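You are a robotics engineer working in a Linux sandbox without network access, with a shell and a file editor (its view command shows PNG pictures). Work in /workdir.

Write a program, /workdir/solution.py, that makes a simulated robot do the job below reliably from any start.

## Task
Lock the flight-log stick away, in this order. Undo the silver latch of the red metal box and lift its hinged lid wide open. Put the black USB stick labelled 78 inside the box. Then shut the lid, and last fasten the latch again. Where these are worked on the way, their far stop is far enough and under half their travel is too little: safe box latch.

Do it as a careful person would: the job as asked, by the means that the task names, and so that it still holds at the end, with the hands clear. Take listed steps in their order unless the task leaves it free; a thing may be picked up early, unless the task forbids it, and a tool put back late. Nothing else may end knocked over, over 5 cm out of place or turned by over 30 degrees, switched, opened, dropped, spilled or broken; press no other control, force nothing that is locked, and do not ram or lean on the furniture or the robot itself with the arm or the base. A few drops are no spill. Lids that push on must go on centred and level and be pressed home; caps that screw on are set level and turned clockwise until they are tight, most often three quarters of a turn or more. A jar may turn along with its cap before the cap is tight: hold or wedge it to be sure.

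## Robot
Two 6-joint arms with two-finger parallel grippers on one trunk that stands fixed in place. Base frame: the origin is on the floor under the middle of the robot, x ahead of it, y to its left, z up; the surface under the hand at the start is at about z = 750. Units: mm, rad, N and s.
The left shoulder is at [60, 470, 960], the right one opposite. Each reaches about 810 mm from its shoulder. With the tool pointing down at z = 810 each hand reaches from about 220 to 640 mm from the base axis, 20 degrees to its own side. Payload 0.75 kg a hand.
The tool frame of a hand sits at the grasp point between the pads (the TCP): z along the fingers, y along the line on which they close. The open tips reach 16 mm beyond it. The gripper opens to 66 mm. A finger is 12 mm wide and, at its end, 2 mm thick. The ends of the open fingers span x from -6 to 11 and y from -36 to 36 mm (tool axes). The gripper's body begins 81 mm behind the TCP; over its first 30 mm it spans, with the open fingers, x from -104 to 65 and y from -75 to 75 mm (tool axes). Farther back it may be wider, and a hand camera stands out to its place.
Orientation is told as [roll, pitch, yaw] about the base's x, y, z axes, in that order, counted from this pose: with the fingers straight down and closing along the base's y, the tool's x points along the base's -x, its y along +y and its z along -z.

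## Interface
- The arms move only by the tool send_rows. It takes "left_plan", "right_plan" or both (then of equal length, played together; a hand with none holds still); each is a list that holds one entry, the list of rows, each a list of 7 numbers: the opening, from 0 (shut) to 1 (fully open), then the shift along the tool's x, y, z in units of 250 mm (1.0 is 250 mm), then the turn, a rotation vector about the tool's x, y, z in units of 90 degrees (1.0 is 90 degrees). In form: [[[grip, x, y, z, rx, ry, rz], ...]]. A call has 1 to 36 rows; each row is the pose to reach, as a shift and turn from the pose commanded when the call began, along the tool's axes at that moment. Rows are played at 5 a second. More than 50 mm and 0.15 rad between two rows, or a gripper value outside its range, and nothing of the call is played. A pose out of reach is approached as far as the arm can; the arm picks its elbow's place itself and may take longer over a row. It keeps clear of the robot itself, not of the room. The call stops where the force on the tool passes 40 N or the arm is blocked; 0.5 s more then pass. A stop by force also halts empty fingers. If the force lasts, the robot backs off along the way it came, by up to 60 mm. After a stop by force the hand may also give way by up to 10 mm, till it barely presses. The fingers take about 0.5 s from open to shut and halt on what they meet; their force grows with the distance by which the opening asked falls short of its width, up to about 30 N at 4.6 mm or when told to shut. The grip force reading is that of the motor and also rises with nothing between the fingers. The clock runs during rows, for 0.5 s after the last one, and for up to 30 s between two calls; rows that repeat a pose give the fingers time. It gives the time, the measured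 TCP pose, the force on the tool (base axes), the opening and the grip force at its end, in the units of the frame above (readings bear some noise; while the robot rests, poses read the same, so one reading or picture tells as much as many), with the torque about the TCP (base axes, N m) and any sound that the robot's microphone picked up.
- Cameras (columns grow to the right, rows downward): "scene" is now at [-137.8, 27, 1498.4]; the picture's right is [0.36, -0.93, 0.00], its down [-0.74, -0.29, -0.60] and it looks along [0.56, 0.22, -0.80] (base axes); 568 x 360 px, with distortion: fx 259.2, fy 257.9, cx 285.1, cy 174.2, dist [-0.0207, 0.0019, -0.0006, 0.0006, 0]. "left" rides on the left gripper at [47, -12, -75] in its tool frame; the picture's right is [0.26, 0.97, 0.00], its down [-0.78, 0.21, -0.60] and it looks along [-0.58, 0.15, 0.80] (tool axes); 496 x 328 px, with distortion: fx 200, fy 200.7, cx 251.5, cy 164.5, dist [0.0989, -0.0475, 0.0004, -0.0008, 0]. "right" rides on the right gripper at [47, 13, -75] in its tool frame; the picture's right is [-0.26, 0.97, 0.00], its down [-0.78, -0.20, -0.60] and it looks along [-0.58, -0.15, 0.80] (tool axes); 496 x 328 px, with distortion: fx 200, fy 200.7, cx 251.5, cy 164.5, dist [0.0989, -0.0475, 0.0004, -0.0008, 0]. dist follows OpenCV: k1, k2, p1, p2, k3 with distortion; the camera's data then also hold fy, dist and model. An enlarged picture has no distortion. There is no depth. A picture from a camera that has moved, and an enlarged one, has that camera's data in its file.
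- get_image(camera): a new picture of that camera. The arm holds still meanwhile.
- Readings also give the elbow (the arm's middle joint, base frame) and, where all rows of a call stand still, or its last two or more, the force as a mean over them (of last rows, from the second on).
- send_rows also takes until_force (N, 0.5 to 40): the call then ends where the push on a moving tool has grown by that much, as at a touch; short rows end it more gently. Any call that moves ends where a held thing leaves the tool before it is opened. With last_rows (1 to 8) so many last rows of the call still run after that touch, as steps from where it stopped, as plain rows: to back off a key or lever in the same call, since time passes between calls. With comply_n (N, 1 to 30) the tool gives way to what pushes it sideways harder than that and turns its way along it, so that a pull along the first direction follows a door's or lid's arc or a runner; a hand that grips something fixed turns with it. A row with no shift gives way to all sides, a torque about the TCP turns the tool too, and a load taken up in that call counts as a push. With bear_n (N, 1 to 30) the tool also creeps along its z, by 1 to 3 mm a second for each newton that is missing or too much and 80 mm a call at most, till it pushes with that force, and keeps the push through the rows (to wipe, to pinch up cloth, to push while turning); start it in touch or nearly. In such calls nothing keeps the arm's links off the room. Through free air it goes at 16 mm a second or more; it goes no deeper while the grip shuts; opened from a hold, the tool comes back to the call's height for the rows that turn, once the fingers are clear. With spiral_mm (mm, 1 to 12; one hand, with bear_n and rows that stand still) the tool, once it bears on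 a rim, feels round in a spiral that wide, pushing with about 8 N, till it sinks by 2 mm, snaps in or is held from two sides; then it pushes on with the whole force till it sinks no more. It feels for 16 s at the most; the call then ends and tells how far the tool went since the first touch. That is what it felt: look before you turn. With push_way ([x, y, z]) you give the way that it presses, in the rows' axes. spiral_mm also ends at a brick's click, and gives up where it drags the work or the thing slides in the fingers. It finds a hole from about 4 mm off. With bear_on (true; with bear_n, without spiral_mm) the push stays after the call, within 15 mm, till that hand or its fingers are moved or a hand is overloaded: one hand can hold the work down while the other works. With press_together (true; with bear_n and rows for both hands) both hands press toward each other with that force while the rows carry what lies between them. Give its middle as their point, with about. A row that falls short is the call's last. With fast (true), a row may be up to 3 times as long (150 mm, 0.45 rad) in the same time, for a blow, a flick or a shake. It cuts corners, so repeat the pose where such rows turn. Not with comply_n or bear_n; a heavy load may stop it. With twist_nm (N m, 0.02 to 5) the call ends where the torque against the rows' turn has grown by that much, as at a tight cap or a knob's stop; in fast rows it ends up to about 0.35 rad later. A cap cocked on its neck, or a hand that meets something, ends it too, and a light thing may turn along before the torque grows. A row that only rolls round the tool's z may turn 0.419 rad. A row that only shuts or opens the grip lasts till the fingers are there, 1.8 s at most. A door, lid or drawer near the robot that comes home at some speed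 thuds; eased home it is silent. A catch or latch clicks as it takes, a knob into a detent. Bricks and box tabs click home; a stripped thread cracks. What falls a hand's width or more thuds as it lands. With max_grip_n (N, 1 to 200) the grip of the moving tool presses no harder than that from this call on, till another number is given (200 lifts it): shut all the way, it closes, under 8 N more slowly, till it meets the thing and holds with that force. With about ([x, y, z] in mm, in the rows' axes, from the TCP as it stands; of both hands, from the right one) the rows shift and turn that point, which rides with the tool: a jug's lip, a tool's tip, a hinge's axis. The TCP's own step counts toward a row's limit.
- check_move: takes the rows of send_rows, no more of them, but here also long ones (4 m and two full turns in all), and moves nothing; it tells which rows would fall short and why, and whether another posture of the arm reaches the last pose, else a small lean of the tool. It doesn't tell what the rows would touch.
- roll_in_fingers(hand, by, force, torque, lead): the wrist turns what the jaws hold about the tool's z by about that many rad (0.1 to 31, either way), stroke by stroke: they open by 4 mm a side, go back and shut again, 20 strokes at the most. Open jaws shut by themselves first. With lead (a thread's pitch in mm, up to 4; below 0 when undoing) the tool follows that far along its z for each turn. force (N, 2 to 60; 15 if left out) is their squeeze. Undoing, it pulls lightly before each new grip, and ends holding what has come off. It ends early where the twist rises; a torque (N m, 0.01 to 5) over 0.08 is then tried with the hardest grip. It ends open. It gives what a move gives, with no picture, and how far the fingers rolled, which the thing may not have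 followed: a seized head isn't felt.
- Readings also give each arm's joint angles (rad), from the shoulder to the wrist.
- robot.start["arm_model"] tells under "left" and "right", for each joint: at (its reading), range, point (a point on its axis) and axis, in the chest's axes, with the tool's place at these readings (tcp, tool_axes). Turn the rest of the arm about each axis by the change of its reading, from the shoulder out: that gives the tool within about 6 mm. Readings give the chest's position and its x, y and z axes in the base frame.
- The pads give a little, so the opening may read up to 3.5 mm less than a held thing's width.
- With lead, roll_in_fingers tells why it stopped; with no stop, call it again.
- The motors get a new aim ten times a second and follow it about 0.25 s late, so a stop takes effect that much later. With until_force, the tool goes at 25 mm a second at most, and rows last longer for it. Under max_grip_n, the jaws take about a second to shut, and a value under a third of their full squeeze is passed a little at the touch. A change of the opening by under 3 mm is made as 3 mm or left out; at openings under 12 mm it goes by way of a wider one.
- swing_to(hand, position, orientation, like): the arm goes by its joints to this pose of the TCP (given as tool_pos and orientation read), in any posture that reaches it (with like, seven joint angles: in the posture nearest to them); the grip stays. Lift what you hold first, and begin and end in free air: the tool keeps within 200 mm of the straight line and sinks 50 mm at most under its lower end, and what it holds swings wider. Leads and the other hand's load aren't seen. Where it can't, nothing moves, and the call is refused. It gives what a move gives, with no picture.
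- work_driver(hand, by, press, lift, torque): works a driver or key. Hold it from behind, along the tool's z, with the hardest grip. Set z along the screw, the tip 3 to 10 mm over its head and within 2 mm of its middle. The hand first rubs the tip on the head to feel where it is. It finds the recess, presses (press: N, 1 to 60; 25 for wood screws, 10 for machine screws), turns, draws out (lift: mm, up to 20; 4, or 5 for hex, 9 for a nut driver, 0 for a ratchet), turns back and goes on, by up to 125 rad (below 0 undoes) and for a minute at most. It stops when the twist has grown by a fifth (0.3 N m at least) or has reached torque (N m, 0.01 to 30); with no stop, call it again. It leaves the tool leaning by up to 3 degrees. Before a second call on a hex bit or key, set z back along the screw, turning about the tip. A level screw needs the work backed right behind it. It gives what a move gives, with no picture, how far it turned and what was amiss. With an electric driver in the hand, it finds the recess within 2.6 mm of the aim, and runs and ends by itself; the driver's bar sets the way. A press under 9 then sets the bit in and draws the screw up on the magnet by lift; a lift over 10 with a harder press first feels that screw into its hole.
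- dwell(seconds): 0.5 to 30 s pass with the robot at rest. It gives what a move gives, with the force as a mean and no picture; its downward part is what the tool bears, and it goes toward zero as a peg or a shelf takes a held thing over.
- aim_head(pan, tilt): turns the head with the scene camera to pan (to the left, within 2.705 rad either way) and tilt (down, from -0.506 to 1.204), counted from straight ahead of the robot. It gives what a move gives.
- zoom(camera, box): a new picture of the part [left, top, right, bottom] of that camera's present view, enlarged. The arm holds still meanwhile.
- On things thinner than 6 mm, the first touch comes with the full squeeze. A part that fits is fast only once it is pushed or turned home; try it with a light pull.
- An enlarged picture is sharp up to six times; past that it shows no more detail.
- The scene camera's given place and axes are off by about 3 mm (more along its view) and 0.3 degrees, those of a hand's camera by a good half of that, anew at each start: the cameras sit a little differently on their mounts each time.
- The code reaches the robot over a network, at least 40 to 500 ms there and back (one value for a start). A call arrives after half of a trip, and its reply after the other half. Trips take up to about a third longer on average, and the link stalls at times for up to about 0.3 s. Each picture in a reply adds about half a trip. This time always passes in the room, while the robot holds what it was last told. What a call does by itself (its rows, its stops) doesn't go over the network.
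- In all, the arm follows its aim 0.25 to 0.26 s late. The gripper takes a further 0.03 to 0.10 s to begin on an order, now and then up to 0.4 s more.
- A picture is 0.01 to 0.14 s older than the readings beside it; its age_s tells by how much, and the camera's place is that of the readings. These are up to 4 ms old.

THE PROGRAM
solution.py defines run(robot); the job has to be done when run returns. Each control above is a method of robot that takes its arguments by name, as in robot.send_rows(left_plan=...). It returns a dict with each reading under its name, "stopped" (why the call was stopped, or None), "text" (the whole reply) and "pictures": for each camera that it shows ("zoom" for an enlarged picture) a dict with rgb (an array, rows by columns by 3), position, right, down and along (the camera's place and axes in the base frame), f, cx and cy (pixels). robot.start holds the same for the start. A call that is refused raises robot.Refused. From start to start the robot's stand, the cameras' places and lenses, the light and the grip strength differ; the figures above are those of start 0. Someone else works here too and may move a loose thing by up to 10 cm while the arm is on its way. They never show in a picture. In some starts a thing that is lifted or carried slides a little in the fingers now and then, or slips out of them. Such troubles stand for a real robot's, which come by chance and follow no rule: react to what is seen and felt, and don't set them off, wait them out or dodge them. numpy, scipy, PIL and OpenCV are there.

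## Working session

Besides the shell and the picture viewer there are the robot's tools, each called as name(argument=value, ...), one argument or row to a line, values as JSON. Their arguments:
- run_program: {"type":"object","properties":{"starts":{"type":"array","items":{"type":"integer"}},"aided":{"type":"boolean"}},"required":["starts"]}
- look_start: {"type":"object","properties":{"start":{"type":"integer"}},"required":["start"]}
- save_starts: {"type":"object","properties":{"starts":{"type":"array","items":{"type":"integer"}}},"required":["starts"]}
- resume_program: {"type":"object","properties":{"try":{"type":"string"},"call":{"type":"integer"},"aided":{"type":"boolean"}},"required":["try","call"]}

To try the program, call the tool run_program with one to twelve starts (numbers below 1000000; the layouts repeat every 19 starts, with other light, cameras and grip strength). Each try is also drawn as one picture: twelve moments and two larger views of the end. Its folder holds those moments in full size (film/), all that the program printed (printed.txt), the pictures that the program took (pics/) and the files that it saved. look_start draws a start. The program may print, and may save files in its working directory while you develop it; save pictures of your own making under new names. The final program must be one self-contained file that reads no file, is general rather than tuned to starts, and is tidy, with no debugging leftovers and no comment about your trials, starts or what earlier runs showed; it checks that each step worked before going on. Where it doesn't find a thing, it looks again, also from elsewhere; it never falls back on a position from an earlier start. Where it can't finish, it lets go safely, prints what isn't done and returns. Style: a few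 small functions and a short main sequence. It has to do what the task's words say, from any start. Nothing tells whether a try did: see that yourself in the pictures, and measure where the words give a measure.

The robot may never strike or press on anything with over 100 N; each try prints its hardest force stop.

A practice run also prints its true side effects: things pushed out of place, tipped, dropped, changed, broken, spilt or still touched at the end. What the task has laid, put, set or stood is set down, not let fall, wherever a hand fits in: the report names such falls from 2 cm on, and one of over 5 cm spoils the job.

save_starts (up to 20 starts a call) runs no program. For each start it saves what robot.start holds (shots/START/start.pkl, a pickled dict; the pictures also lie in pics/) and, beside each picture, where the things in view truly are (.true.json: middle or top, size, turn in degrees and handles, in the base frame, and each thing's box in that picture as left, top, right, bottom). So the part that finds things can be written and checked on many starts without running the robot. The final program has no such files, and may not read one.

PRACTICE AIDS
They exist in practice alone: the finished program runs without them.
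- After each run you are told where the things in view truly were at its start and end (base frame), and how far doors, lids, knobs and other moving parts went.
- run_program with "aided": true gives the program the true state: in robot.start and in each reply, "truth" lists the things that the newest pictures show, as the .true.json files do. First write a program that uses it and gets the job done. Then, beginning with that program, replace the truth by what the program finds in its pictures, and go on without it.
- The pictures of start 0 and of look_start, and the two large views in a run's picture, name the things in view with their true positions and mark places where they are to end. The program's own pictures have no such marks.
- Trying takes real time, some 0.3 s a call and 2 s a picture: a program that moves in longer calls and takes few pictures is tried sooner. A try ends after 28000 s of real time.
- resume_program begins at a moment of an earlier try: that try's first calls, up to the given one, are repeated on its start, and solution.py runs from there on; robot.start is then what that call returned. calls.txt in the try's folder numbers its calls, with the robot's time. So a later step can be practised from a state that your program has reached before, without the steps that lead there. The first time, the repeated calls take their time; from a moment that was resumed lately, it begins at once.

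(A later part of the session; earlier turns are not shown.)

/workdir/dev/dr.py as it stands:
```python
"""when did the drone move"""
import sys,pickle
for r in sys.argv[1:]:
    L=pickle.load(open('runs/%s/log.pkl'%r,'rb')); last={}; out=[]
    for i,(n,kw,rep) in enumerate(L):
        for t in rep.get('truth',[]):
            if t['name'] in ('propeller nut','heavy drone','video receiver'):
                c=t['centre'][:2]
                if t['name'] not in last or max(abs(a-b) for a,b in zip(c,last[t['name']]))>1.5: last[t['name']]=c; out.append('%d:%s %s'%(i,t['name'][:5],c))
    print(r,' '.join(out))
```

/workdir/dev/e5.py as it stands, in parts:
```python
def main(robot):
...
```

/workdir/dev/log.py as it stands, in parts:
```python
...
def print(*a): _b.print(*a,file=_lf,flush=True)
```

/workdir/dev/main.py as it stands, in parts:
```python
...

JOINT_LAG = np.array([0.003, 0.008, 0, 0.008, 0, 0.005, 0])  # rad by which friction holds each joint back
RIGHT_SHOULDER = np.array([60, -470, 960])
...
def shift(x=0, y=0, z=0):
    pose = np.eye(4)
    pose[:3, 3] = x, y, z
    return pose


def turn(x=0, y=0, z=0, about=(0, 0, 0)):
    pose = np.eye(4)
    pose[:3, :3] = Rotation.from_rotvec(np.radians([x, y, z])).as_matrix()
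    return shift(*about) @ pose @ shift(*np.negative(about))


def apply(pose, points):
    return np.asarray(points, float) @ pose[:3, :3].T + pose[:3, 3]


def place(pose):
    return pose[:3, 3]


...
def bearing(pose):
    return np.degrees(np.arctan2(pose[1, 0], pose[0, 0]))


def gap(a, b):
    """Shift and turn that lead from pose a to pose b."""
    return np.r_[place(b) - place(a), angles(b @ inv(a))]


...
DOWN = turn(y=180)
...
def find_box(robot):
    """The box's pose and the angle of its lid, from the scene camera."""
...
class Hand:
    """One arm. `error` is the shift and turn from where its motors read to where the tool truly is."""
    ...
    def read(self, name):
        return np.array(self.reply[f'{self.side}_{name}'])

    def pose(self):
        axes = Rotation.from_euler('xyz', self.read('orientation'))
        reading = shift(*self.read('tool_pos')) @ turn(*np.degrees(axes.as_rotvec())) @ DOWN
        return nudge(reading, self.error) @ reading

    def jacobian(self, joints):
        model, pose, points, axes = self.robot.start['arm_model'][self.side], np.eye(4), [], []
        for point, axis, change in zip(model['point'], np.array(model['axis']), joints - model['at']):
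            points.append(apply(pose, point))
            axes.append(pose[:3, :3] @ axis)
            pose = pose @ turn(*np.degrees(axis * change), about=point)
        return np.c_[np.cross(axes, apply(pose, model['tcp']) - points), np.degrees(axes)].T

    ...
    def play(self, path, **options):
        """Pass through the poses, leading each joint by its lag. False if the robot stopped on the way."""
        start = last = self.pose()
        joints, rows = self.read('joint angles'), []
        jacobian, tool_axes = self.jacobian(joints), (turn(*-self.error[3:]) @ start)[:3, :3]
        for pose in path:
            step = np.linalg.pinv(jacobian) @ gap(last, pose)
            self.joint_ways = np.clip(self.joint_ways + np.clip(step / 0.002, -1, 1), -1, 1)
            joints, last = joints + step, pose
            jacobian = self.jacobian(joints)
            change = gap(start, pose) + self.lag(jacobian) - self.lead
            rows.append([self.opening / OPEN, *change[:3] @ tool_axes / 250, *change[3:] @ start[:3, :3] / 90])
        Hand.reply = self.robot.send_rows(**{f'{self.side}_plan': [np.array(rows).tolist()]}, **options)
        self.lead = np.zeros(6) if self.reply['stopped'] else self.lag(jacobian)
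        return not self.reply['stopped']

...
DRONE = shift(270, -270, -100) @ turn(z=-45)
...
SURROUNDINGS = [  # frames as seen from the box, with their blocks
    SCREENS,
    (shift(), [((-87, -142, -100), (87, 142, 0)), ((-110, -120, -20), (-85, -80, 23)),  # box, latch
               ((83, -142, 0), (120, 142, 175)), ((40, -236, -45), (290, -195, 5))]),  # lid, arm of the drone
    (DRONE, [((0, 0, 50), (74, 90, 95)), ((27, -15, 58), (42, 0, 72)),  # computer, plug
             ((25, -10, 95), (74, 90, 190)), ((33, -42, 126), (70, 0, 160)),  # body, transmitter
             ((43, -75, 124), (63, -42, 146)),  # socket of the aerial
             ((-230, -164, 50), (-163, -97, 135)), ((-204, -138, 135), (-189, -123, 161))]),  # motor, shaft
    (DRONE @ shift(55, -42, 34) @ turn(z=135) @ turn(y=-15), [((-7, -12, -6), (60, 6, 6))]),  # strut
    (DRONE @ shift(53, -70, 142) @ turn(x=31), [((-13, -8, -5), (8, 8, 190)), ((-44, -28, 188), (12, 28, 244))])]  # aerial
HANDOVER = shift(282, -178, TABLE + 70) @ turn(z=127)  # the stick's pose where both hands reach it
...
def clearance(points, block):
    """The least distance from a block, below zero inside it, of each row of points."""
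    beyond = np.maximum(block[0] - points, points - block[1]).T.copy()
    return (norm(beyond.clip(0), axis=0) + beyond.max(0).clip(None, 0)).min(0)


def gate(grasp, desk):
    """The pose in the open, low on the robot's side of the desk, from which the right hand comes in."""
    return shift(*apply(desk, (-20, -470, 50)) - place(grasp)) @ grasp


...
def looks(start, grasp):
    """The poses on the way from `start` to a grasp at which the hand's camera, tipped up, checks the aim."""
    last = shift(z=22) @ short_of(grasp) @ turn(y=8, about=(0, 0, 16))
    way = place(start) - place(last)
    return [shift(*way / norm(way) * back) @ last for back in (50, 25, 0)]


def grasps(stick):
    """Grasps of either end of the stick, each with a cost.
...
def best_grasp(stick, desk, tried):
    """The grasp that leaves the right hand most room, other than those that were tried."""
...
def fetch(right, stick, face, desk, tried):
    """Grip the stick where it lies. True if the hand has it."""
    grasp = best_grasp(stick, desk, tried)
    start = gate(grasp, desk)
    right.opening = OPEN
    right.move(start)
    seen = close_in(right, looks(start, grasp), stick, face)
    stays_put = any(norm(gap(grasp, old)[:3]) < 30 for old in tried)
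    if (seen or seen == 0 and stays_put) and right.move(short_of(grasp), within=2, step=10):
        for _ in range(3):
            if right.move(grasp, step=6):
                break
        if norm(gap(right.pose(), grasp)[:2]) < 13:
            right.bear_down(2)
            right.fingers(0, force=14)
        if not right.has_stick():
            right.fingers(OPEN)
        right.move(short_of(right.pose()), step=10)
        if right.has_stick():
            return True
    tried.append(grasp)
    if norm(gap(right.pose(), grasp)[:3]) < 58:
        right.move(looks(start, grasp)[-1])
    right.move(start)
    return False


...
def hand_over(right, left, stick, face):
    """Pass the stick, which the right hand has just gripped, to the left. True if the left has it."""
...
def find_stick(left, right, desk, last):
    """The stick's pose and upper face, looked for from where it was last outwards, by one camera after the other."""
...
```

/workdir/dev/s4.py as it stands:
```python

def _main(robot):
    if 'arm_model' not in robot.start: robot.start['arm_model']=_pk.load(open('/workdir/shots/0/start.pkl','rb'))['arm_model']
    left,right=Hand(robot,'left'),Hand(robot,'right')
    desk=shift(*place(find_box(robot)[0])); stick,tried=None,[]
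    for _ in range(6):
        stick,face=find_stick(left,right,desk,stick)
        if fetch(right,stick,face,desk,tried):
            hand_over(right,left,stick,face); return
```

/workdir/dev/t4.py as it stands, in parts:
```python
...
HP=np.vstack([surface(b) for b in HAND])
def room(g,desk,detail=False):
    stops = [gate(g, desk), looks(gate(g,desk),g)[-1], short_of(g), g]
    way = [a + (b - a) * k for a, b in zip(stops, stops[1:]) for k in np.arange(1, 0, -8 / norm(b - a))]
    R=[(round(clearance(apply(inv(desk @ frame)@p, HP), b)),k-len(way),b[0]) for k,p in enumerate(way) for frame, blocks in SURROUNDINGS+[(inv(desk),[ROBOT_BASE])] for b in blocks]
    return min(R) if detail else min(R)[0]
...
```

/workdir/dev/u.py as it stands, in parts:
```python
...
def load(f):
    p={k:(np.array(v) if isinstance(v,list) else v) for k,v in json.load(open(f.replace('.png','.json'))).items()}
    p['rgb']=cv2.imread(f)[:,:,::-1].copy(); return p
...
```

```bash
cd /workdir; cat > dev/fr2.py <<'E'
"""friction band seen in short reversing moves"""
import sys,glob,pickle; sys.path.insert(0,'/workdir/dev')
from main import *
np.set_printoptions(suppress=True,linewidth=200,precision=4)
class R: pass
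A=pickle.load(open('shots/0/start.pkl','rb'))['arm_model']; W=np.array([1,1,1,5,5,5]); D={0:[],1:[],3:[],5:[]}
for r in sorted(sum((glob.glob('runs/%s*/log.pkl'%a) for a in sys.argv[1:]),[])):
    L=pickle.load(open(r,'rb')); rb=R(); rb.start=dict(L[0][2],arm_model=A)
    for side in ('left','right'):
        M=None; way=np.zeros(7)
        for n,kw,rep in L[1:]:
            if side+'_plan' not in kw: continue
            h=Hand(rb,side); Hand.reply=rep; q=h.read('joint angles'); N=h.pose()
            if M is not None:
                row=np.array(kw[side+'_plan'][0][-1]); J=h.jacobian(q); mv=q-q0
                dc=np.linalg.pinv(J*W[:,None])@(gap(M,M@shift(*row[1:4]*250)@turn(*row[4:]*90))*W)
                if not rep['stopped'] and 'bear_n' not in kw and norm(gap(M,N)[:3])<35 and rep[side+'_gripper_width']>18:
                    for j in D:
                        if way[j]*mv[j]<0 and abs(mv[j])>0.002: D[j].append((norm(J[:3,0]),(dc[j]-mv[j])*np.sign(mv[j]),int(r[5:8]),side=='left'))
                way=np.where(abs(mv)>0.002,np.sign(mv),way*(abs(dc)<0.002))*(not rep['stopped'])
            M,q0=N,q
for j,d in D.items():
    d=np.array(d)
    for lo,hi in ((200,400),(400,500),(500,600),(600,800)):
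        x=d[(d[:,0]>lo)&(d[:,0]<=hi)]
        if len(x)>2: print('joint',j,'reach %.0f'%x[:,0].mean(),'n',len(x),np.percentile(x[:,1],(10,25,50,75,90)),'model %.4f'%(2*JOINT_LAG[j]+(j==1)*5e-5*x[:,0].mean()))
E
python3 dev/fr2.py 02 014
```

```text
joint 0 reach 359 n 23 [-0.0009  0.0014  0.0033  0.0062  0.0083] model 0.0060
joint 0 reach 430 n 10 [-0.0034 -0.0015  0.0016  0.0034  0.0049] model 0.0060
joint 0 reach 564 n 26 [0.0013 0.0029 0.0045 0.0062 0.0082] model 0.0060
joint 0 reach 629 n 59 [-0.0021  0.0027  0.0037  0.0054  0.0065] model 0.0060
joint 1 reach 363 n 12 [0.0038 0.0238 0.032  0.0337 0.0365] model 0.0341
joint 1 reach 425 n 13 [0.0097 0.0338 0.0361 0.04   0.0413] model 0.0372
joint 1 reach 566 n 24 [0.0019 0.0083 0.0332 0.0439 0.0451] model 0.0443
joint 1 reach 627 n 42 [-0.0019  0.0045  0.0405  0.047   0.0488] model 0.0474
joint 3 reach 352 n 27 [0.0088 0.0145 0.0183 0.0213 0.024 ] model 0.0160
joint 3 reach 421 n 13 [0.0077 0.0095 0.014  0.0166 0.0188] model 0.0160
joint 3 reach 567 n 33 [0.0058 0.0099 0.0147 0.017  0.0212] model 0.0160
joint 3 reach 626 n 62 [-0.0029  0.0059  0.0138  0.019   0.0236] model 0.0160
joint 5 reach 354 n 22 [-0.0005  0.0031  0.0068  0.0105  0.0137] model 0.0100
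joint 5 reach 432 n 13 [-0.0017  0.0002  0.0036  0.0053  0.0055] model 0.0100
joint 5 reach 567 n 29 [-0.0026  0.0026  0.005   0.007   0.009 ] model 0.0100
joint 5 reach 630 n 82 [-0.005  -0.0013  0.0036  0.01    0.0128] model 0.0100
```

```bash
cd /workdir; sed -i 's/JOINT_LAG = np.array(\[0.003, 0.008, 0, 0.008, 0, 0.005, 0\])/JOINT_LAG = np.array([0.002, 0.007, 0, 0.0065, 0, 0.0025, 0])/; s/np.clip(step \/ 0.002, -1, 1)/np.clip(step \/ 0.0025, -1, 1)/; s/right.move(short_of(grasp), within=2, step=10)/right.move(short_of(grasp), within=3, step=10)/' dev/main.py
cat > dev/t6.py <<'E'
import sys; sys.argv=['',0]; sys.path.insert(0,'/workdir/dev')
from t4 import *
ON=dict(zip([b[0] for f,bl in SURROUNDINGS for b in bl],['recv','phone','box','latch','lid','darm','comp','plug','body','trans','sock','motor','shaft','strut','stalk','ball']))
def r1(p,desk): return min((round(clearance(apply(inv(desk@fr)@p,HP),b)),ON[b[0]]) for fr,bl in SURROUNDINGS for b in bl)
for st,desk in ((shift(610.3,-53.1,761)@turn(z=85.5),shift(324,220.1,850)),(shift(583,-48,761)@turn(z=87),shift(320,220,850))):
  R=[]
  for p,c in grasps(st):
    h=bearing(p@DOWN)+180
    if not 20<h<95: continue
    d=p[:2,2]/norm(p[:2,2]); n=max(k for k in range(0,75,3) if k==0 or r1(shift(*-k*d,k/6)@p,desk)[0]<0)
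    R.append((n,round(h),round(np.degrees(np.arccos(-p[2,2]))),np.round(apply(inv(desk@DRONE)@p,(0,0,16))[:2]).tolist(),round(c),r1(shift(*-n*d,n/6)@p,desk),room(p,desk,True)[:2],r1(looks(gate(p,desk),p)[-1],desk)))
  for r in sorted(R)[:7]: print(r)
  print()
E
OMP_NUM_THREADS=1 python3 dev/t6.py
```

```text
(30, 26, 38, [16.0, 8.0], 17, (-2, 'strut'), (-9, -6), (8, 'strut'))
(30, 26, 42, [16.0, 8.0], 18, (-1, 'strut'), (-8, -6), (8, 'strut'))
(33, 32, 38, [15.0, 5.0], 16, (-3, 'strut'), (-6, -5), (5, 'strut'))
(33, 32, 42, [15.0, 5.0], 17, (-1, 'strut'), (-5, -6), (6, 'strut'))
(36, 26, 26, [16.0, 8.0], 21, (-2, 'strut'), (-21, -6), (7, 'strut'))
(36, 26, 38, [18.0, 14.0], 11, (-2, 'strut'), (-9, -6), (2, 'strut'))
(36, 26, 42, [18.0, 14.0], 12, (-1, 'strut'), (-10, -6), (3, 'strut'))

(0, 33, 42, [-5.0, -7.0], 17, (-2, 'darm'), (-2, -6), (27, 'strut'))
(9, 33, 38, [-5.0, -7.0], 16, (-1, 'strut'), (-5, -6), (26, 'darm'))
(9, 39, 38, [-6.0, -10.0], 15, (-1, 'strut'), (-2, -6), (24, 'sock'))
(9, 39, 42, [-6.0, -10.0], 16, (-1, 'strut'), (-1, -6), (25, 'strut'))
(12, 33, 42, [-4.0, -2.0], 11, (-1, 'strut'), (-5, -6), (22, 'strut'))
(12, 45, 38, [-7.0, -13.0], 14, (-2, 'strut'), (-4, -6), (21, 'stalk'))
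(12, 45, 42, [-7.0, -13.0], 16, (-1, 'strut'), (-3, -6), (22, 'stalk'))
```

```bash
cd /workdir; sed -i 's/\[((-7, -12, -6), (60, 6, 6))\]),  # strut/[((-5, -12, -4), (60, 2, 4))]),  # strut/' dev/main.py; sed -i 's/if not 20<h<95/if not 46<h<95/' dev/t6.py; OMP_NUM_THREADS=1 python3 dev/t6.py | cut -c1-110 | head -4; cat dev/main.py dev/dbg.py dev/s4.py > solution.py
```

```text
(54, 50, 42, [12.0, -3.0], 15, (-1, 'sock'), (-4, -49), (-4, 'stalk'))
(54, 56, 42, [12.0, -6.0], 14, (-3, 'sock'), (-7, -9), (-4, 'stalk'))
(54, 68, 42, [13.0, -12.0], 12, (-2, 'sock'), (-7, -9), (-4, 'stalk'))
(57, 61, 42, [12.0, -9.0], 13, (-2, 'sock'), (-9, -1), (-3, 'stalk'))
```

resume_program(
  try="011_start13",
  call=65,
  aided=true,
)

```text
start 13: the program crashed; ended at 88 s after 5 calls; force stops 0; side effects: none; picture: runs/030_start13/film.png
truly, at the start (base frame, mm): safe box latch middle [227.0, 130.0, 861.0], turned to 0.0 degrees (shut 0.0, open 90.0); safe box lid middle [318.0, 220.0, 853.0], turned to -0.0 degrees (shut 0.0, open 100.0); usb stick middle [544.0, -105.0, 758.0], turned -4.0 degrees; aisle side propeller middle [551.0, -490.0, 870.0], turned -90.0 degrees; aisle side small motor middle [557.0, -506.0, 857.0], turned to 0.0 degrees (shut 0.0, open 360.0); battery safe box middle [309.0, 220.0, 802.0], turned -90.0 degrees; propeller nut middle [359.0, -3.0, 907.0], turned -90.0 degrees
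truly, at the end (base frame, mm): safe box latch middle [222.0, 126.0, 861.0], turned to 90.0 degrees (shut 0.0, open 90.0); safe box lid middle [427.0, 221.0, 938.0], turned to 100.0 degrees (shut 0.0, open 100.0); usb stick middle [606.0, -45.0, 758.0], turned -4.0 degrees; battery safe box top [321.0, 221.0, 753.0], turned -90.0 degrees; aisle side propeller middle [551.0, -490.0, 870.0], turned -90.0 degrees; aisle side small motor middle [557.0, -506.0, 857.0], turned to 0.0 degrees (shut 0.0, open 360.0); battery safe box middle [310.0, 221.0, 802.0], turned -90.0 degrees; microfibre cloth middle [303.0, 648.0, 753.0], its own corners [[189.0, 744.0, 753.0], [204.0, 540.0, 753.0], [410.0, 555.0, 753.0], [394.0, 759.0, 754.0]], 100% lying open; blue parts tray middle [495.0, 370.0, 759.0], turned -90.0 degrees
truly, parts that move: safe box latch turns from 0 (shut) to 90 (open) degrees: 0 at the start, 0 to 90 on the way, 90 at the end; safe box lid turns from 0 (shut) to 100 (open) degrees: -0 at the start, -0 to 100 on the way, 100 at the end; aisle side small motor turns from 0 (shut) to 360 (open) degrees: 0 at the start, 0 to 0 on the way, 0 at the end
Traceback (most recent call last):
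  File "solution.py", line 747, in run
    try: (globals().get('_main') or _run)(robot)
         ~~~~~~~~~~~~~~~~~~~~~~~~~~~~~~~~^^^^^^^
  File "solution.py", line 756, in _main
    if fetch(right,stick,face,desk,tried):
       ~~~~~^^^^^^^^^^^^^^^^^^^^^^^^^^^^^
  File "solution.py", line 723, in g
    t=_t.process_time(); r=f(*a,**k); _p('   ',name,*show(r,*a,**k),'(%.1fs)'%(_t.process_time()-t)); return r
                           ~^^^^^^^^
  File "solution.py", line 558, in fetch
    grasp = best_grasp(stick, desk, tried)
  File "solution.py", line 723, in g
    t=_t.process_time(); r=f(*a,**k); _p('   ',name,*show(r,*a,**k),'(%.1fs)'%(_t.process_time()-t)); return r
                           ~^^^^^^^^
  File "solution.py", line 522, in best_grasp
    raise Failed('the stick lies where the hand cannot get at it')
<run_path>.Failed: the stick lies where the hand cannot get at it
```

```bash
cd /workdir; python3 - <<'E'
s=open('dev/main.py').read()
def rep(a,b):
    global s
    assert s.count(a)==1,(s.count(a),a)
    s=s.replace(a,b)
rep("turn(x=31), [((-13, -8, -5), (8, 8, 190)), ((-44, -28, 188), (12, 28, 244))])]","turn(x=31, y=-4), [((-6, -8, -5), (6, 8, 190)), ((-28, -28, 188), (28, 28, 244))])]")
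rep("((43, -75, 124), (63, -42, 146))","((46, -75, 124), (62, -42, 146))")
open('dev/main.py','w').write(s)
E
OMP_NUM_THREADS=1 python3 dev/t6.py | cut -c1-110 | head -4; cat > dev/s4.py <<'E'

def _main(robot):
    if 'arm_model' not in robot.start: robot.start['arm_model']=_pk.load(open('/workdir/shots/0/start.pkl','rb'))['arm_model']
    left,right=Hand(robot,'left'),Hand(robot,'right')
    desk=shift(*place(find_box(robot)[0])); stick,tried=None,[]
    try:
      for _ in range(5):
        stick,face=find_stick(left,right,desk,stick)
        if fetch(right,stick,face,desk,tried):
            hand_over(right,left,stick,face); return
    except Failed as e: print(e)
E
cat dev/main.py dev/dbg.py dev/s4.py > solution.py; OMP_NUM_THREADS=1 python3 -c "
import sys; sys.path.insert(0,'dev')
from main import *
p=best_grasp(shift(610.3,-53.1,761)@turn(z=85.5),shift(324,220.1,850),[]); print(apply(p,(0,0,16)),bearing(p@DOWN)+180)"
```

```text
(27, 50, 42, [12.0, -3.0], 15, (-2, 'strut'), (-4, -5), (1, 'stalk'))
(30, 50, 38, [12.0, -3.0], 13, (-2, 'trans'), (-5, -5), (1, 'strut'))
(33, 50, 42, [12.0, 3.0], 9, (-2, 'strut'), (-5, -6), (0, 'strut'))
(36, 50, 38, [12.0, 3.0], 7, (-2, 'trans'), (-6, -6), (0, 'strut'))
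[600.52072172 -61.04512982 756.        ] 49.5
```

resume_program(
  try="011_start13",
  call=65,
  aided=true,
)

```text
start 13: the program ran to its end; ended at 224 s after 89 calls; force stops 5, the hardest at 46 N; side effects: usb stick is still touched; picture: runs/031_start13/film.png
truly, at the start (base frame, mm): safe box latch middle [227.0, 130.0, 861.0], turned to 0.0 degrees (shut 0.0, open 90.0); safe box lid middle [318.0, 220.0, 853.0], turned to -0.0 degrees (shut 0.0, open 100.0); usb stick middle [544.0, -105.0, 758.0], turned -4.0 degrees; aisle side propeller middle [551.0, -490.0, 870.0], turned -90.0 degrees; aisle side small motor middle [557.0, -506.0, 857.0], turned to 0.0 degrees (shut 0.0, open 360.0); battery safe box middle [309.0, 220.0, 802.0], turned -90.0 degrees; propeller nut middle [359.0, -3.0, 907.0], turned -90.0 degrees
truly, at the end (base frame, mm): safe box latch middle [222.0, 126.0, 861.0], turned to 90.0 degrees (shut 0.0, open 90.0); safe box lid middle [427.0, 221.0, 938.0], turned to 100.0 degrees (shut 0.0, open 100.0); usb stick middle [272.0, -175.0, 818.0], turned 38.0 degrees; aisle side heavy motor middle [380.0, 16.0, 860.0], turned to 0.0 degrees (shut 0.0, open 360.0); aisle side propeller middle [551.0, -490.0, 870.0], turned -90.0 degrees; phone middle [631.0, -376.0, 828.0], turned -93.0 degrees; receiver power button middle [640.0, -289.0, 825.0], slid to -0.0 (shut 0.0, open 1.0); receiver search button middle [636.0, -289.0, 811.0], slid to -0.0 (shut 0.0, open 1.0); receiver band button middle [632.0, -289.0, 798.0], slid to -0.0 (shut 0.0, open 1.0); receiver channel button middle [628.0, -289.0, 784.0], slid to -0.0 (shut 0.0, open 1.0); receiver record button middle [624.0, -290.0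, 771.0], slid to -0.0 (shut 0.0, open 1.0); marker sheet middle [617.0, -337.0, 753.0], its own corners [[577.0, -160.0, 753.0], [463.0, -434.0, 753.0], [657.0, -514.0, 753.0], [771.0, -240.0, 753.0]], 100% lying open; inner whip aerial middle [662.0, -269.0, 875.0], turned to -0.0 degrees (shut 0.0, open 75.0); video receiver middle [639.0, -228.0, 793.0], turned -89.0 degrees; outer whip aerial middle [662.0, -192.0, 877.0], turned to -0.0 degrees (shut 0.0, open 75.0); phone stand middle [665.0, -378.0, 784.0], turned to 44.0 degrees (shut 0.0, open 44.0)
truly, parts that move: safe box latch turns from 0 (shut) to 90 (open) degrees: 0 at the start, 0 to 90 on the way, 90 at the end; safe box lid turns from 0 (shut) to 100 (open) degrees: -0 at the start, -0 to 100 on the way, 100 at the end; aisle side small motor turns from 0 (shut) to 360 (open) degrees: 0 at the start, 0 to 0 on the way, -0 at the end; aisle side heavy motor turns from 0 (shut) to 360 (open) degrees: -0 at the start, -0 to -0 on the way, 0 at the end; receiver search button slides from 0 (shut) to 1 (open) mm: -0 at the start, -0 to -0 on the way, -0 at the end; receiver band button slides from 0 (shut) to 1 (open) mm: -0 at the start, -0 to -0 on the way, -0 at the end; receiver power button slides from 0 (shut) to 1 (open) mm: -0 at the start, -0 to -0 on the way, -0 at the end; receiver channel button slides from 0 (shut) to 1 (open) mm: -0 at the start, -0 to -0 on the way, -0 at the end
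```

```bash
cd /workdir; grep -v "fit \[\|find_face\|true_up" runs/031_start13/log.txt | cut -c1-112 | head -64 | tail -60;  python3 dev/dr.py 031_start13
```

```text
  3     find_box [324.  220.1 850.    0. ] lid 100.0 (0.2s)
  5     best_grasp [600.5 -61.  756. ] in stick [-8.7  9.1 -5. ] head 49 lean 42 (2.1s)
  6 r 96.9 n25 [ 306. -253.  907.] e [ 1.7 -3.1  6.8] 1.7 F [ 2 -2  2] w 66.0 
  7 r 100.4 n13 [ 524. -130.  811.] e [ 1.7 -2.7 -2. ] 0.7 F [-6 -5  6] w 66.0 
  8 r 101.5 n2 [ 521. -127.  812.] e [-0.9  0.9 -1.2] 0.1 F [ 2  0 -9] w 66.0 
 11 r 103.0 n2 [ 543. -116.  806.] e [0.4 0.4 1.3] 0.2 F [-10  -8   6] w 66.0 
 14 r 104.7 n2 [ 563. -104.  796.] e [-0.8  1.   0.1] 0.3 F [-10  -7   8] w 66.0 
 16     close_in 3 (0.6s)
 17 r 106.6 n3 [ 566. -103.  779.] e [1.4 0.4 3. ] 0.3 F [-15  -7  10] w 65.8 
 18 r 107.6 n2 [ 564. -103.  773.] e [-0.3  0.  -2.8] 0.3 F [ 1 -1  5] w 66.0 
 19 r 108.9 n8 [ 566. -102.  764.] e [-27.1 -33.   -3.4] 2.2 F [12  6 -5] w 66.0 stopped in row 4 (right hand): 
 20 r 110.3 n8 [571. -96. 765.] e [-22.2 -26.6  -2.6] 3.6 F [11  7 -5] w 65.8 stopped in row 4 (right hand): the
 21 r 112.2 n6 [587. -82. 769.] e [ -7.  -12.9   1.4] 3.6 F [10  6 -2] w 66.0 stopped in row 6 (right hand): the
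 22 r 113.4 n3 [586. -83. 768.] e [-0.2 -1.1 -0.9] 0.3 F [-1 -1 -2] w 66.0 
 23 r 115.2 n5 [ 559. -116.  788.] e [ 2.2  1.3 11.7] 1.4 F [ 14   9 -11] w 66.0 
 24 r 118.9 n15 [ 302. -252.  890.] e [ -2.3  -2.5 -10.2] 0.6 F [12  4 -4] w 66.0 
 24     fetch False (2.8s)
 25 r 120.2 n3 [ 300. -251.  940.] e [-2.1  1.2 -0.3] 0.4 F [  0   4 -10] w 66.0 
 26 r 125.9 n25 [ 277. -451. 1115.] e [-2.6 -0.9 -4.7] 0.9 F [ 3  1 -7] w 66.0 
 28     best_grasp [604.8 -56.4 756. ] in stick [-3.8  5.6 -5. ] head 50 lean 42 (2.2s)
 29 r 135.1 n25 [ 308. -254.  900.] e [ 4.2 -4.4  0.4] 1.8 F [ 2 -2  1] w 66.0 
 30 r 138.3 n13 [ 526. -127.  810.] e [-0.1 -3.3 -2.4] 0.8 F [-10  -7   6] w 66.0 
 31 r 139.4 n2 [ 528. -124.  811.] e [ 1.5 -0.4 -1.6] 0.2 F [-8 -7  3] w 66.0 
 34 r 141.0 n2 [ 547. -111.  807.] e [-0.4  0.4  2.2] 0.2 F [-10  -8   7] w 66.0 
 37 r 142.6 n2 [567. -99. 796.] e [-0.2  0.9 -0.7] 0.4 F [-10  -7   7] w 66.0 
 39     close_in 3 (0.6s)
 40 r 144.5 n3 [570. -99. 776.] e [ 1.3 -0.2  0.2] 0.6 F [-12  -7   7] w 66.0 
 41       TRUE usb stick ([603.0, -40.0, 758.0], -7.0, 90)
 41 r 147.0 n8 [589. -62. 765.] e [-9.4  2.7 -3.3] 1.4 F [10  7 -1] w 65.8 stopped in row 8 (right hand): the fo
 42 r 148.0 n2 [589. -62. 765.] e [-9.   2.6 -3.1] 1.4 F [-20  -8   4] w 65.3 
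 43 r 149.6 n5 [590. -60. 765.] e [0.6 1.9 0.2] 1.1 F [-1  0  1] w 65.5 stopped in row 5 (right hand): the force
 44       TRUE usb stick ([600.0, -35.0, 758.0], -15.0, 90)
 44 r 151.0 n3 [591. -62. 765.] e [ 1.7 -2.3  0.2] 0.5 F [-5 -2  0] w 41.6 
 45       TRUE usb stick ([599.0, -34.0, 758.0], -16.0, 90)
 45 r 152.4 n3 [590. -60. 765.] e [-1.6  2.1 -0.2] 0.3 F [ 0  1 -1] w 65.3 
 46 r 154.1 n5 [563. -94. 782.] e [2.1 0.9 9.2] 1.2 F [ 14   9 -11] w 65.5 
 47 r 155.1 n2 [ 568. -101.  797.] e [ 0.  -1.1  0.4] 0.9 F [ 12   9 -12] w 65.5 
 48 r 159.1 n15 [ 301. -251.  889.] e [ -3.   -0.6 -11.2] 0.8 F [13  6 -3] w 65.5 
 48     fetch False (2.8s)
 49 r 160.5 n3 [ 299. -250.  940.] e [-2.4  0.9 -0.3] 0.5 F [ 0  4 -9] w 65.5 
 50 r 166.2 n25 [ 277. -452. 1115.] e [-2.7 -2.  -5.3] 0.8 F [ 4  0 -7] w 65.5 
 52     best_grasp [590.4 -46.1 756. ] in stick [-7.6 10.7 -5. ] head 51 lean 38 (2.2s)
 53 r 175.4 n25 [ 308. -253.  900.] e [ 3.8 -2.7  0.1] 1.7 F [ 2 -3  4] w 65.5 
 54 r 178.5 n12 [ 515. -118.  811.] e [-0.2 -2.6 -2.6] 0.6 F [-8 -6  8] w 65.5 
 55 r 179.6 n2 [ 516. -116.  812.] e [ 1.5 -0.5 -1.4] 0.3 F [-4 -4 -1] w 65.5 
 58 r 181.2 n2 [ 535. -101.  809.] e [0.  1.4 3.2] 0.7 F [-12  -6   6] w 65.5 
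 59 r 182.3 n2 [ 534. -102.  805.] e [-0.2  0.6 -0.5] 0.8 F [-12  -7   5] w 65.5 
 62 r 183.9 n2 [554. -91. 797.] e [-0.1 -1.4 -0.2] 0.5 F [-11  -6   7] w 65.5 
 64     close_in 3 (0.5s)
 65 r 185.7 n3 [556. -88. 777.] e [0.6 0.9 0.4] 0.4 F [-15  -9   6] w 65.5 
 66 r 187.9 n8 [584. -54. 769.] e [-0.5 -0.1 -0. ] 0.2 F [-17 -13   5] w 65.5 
 67 r 189.6 n5 [584. -53. 765.] e [ 0.7  0.8 -3.3] 0.1 F [-17 -13  11] w 65.5 
 68       TRUE usb stick ([592.0, -26.0, 759.0], -38.0, 91)
 68 r 193.3 n3 [584. -49. 765.] e [-0.8  3.7 -0.1] 0.5 F [-7 -4  7] w 19.8 
 69       TRUE usb stick ([564.0, -66.0, 760.0], -39.0, 90)
 69 r 194.9 n5 [555. -88. 767.] e [-0.  -4.2 -5.9] 0.8 F [ 16  12 -10] w 19.8 
 69     fetch True (2.8s)
 70       TRUE usb stick ([552.0, -81.0, 783.0], -39.0, 90)
 70 r 196.1 n2 [ 543. -103.  790.] e [-0.6 -0.3 -0.9] 0.2 F [ 13   9 -10] w 19.8 
 71       TRUE usb stick ([335.0, -262.0, 793.0], 37.0, 89)
031_start13 6:prope [359.0, -3.0] 6:video [638.0, -228.0] 7:heavy [720.0, 25.0] 19:heavy [724.0, 29.0] 19:prope [363.0, 0.0] 20:heavy [729.0, 33.0] 20:prope [368.0, 5.0] 21:heavy [741.0, 45.0] 21:prope [380.0, 17.0]
```

```bash
cd /workdir; cp dev/main.py dev/main_v4.py; cat dev/main.py dev/dbg.py > solution.py
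```

```text
(no output)
```

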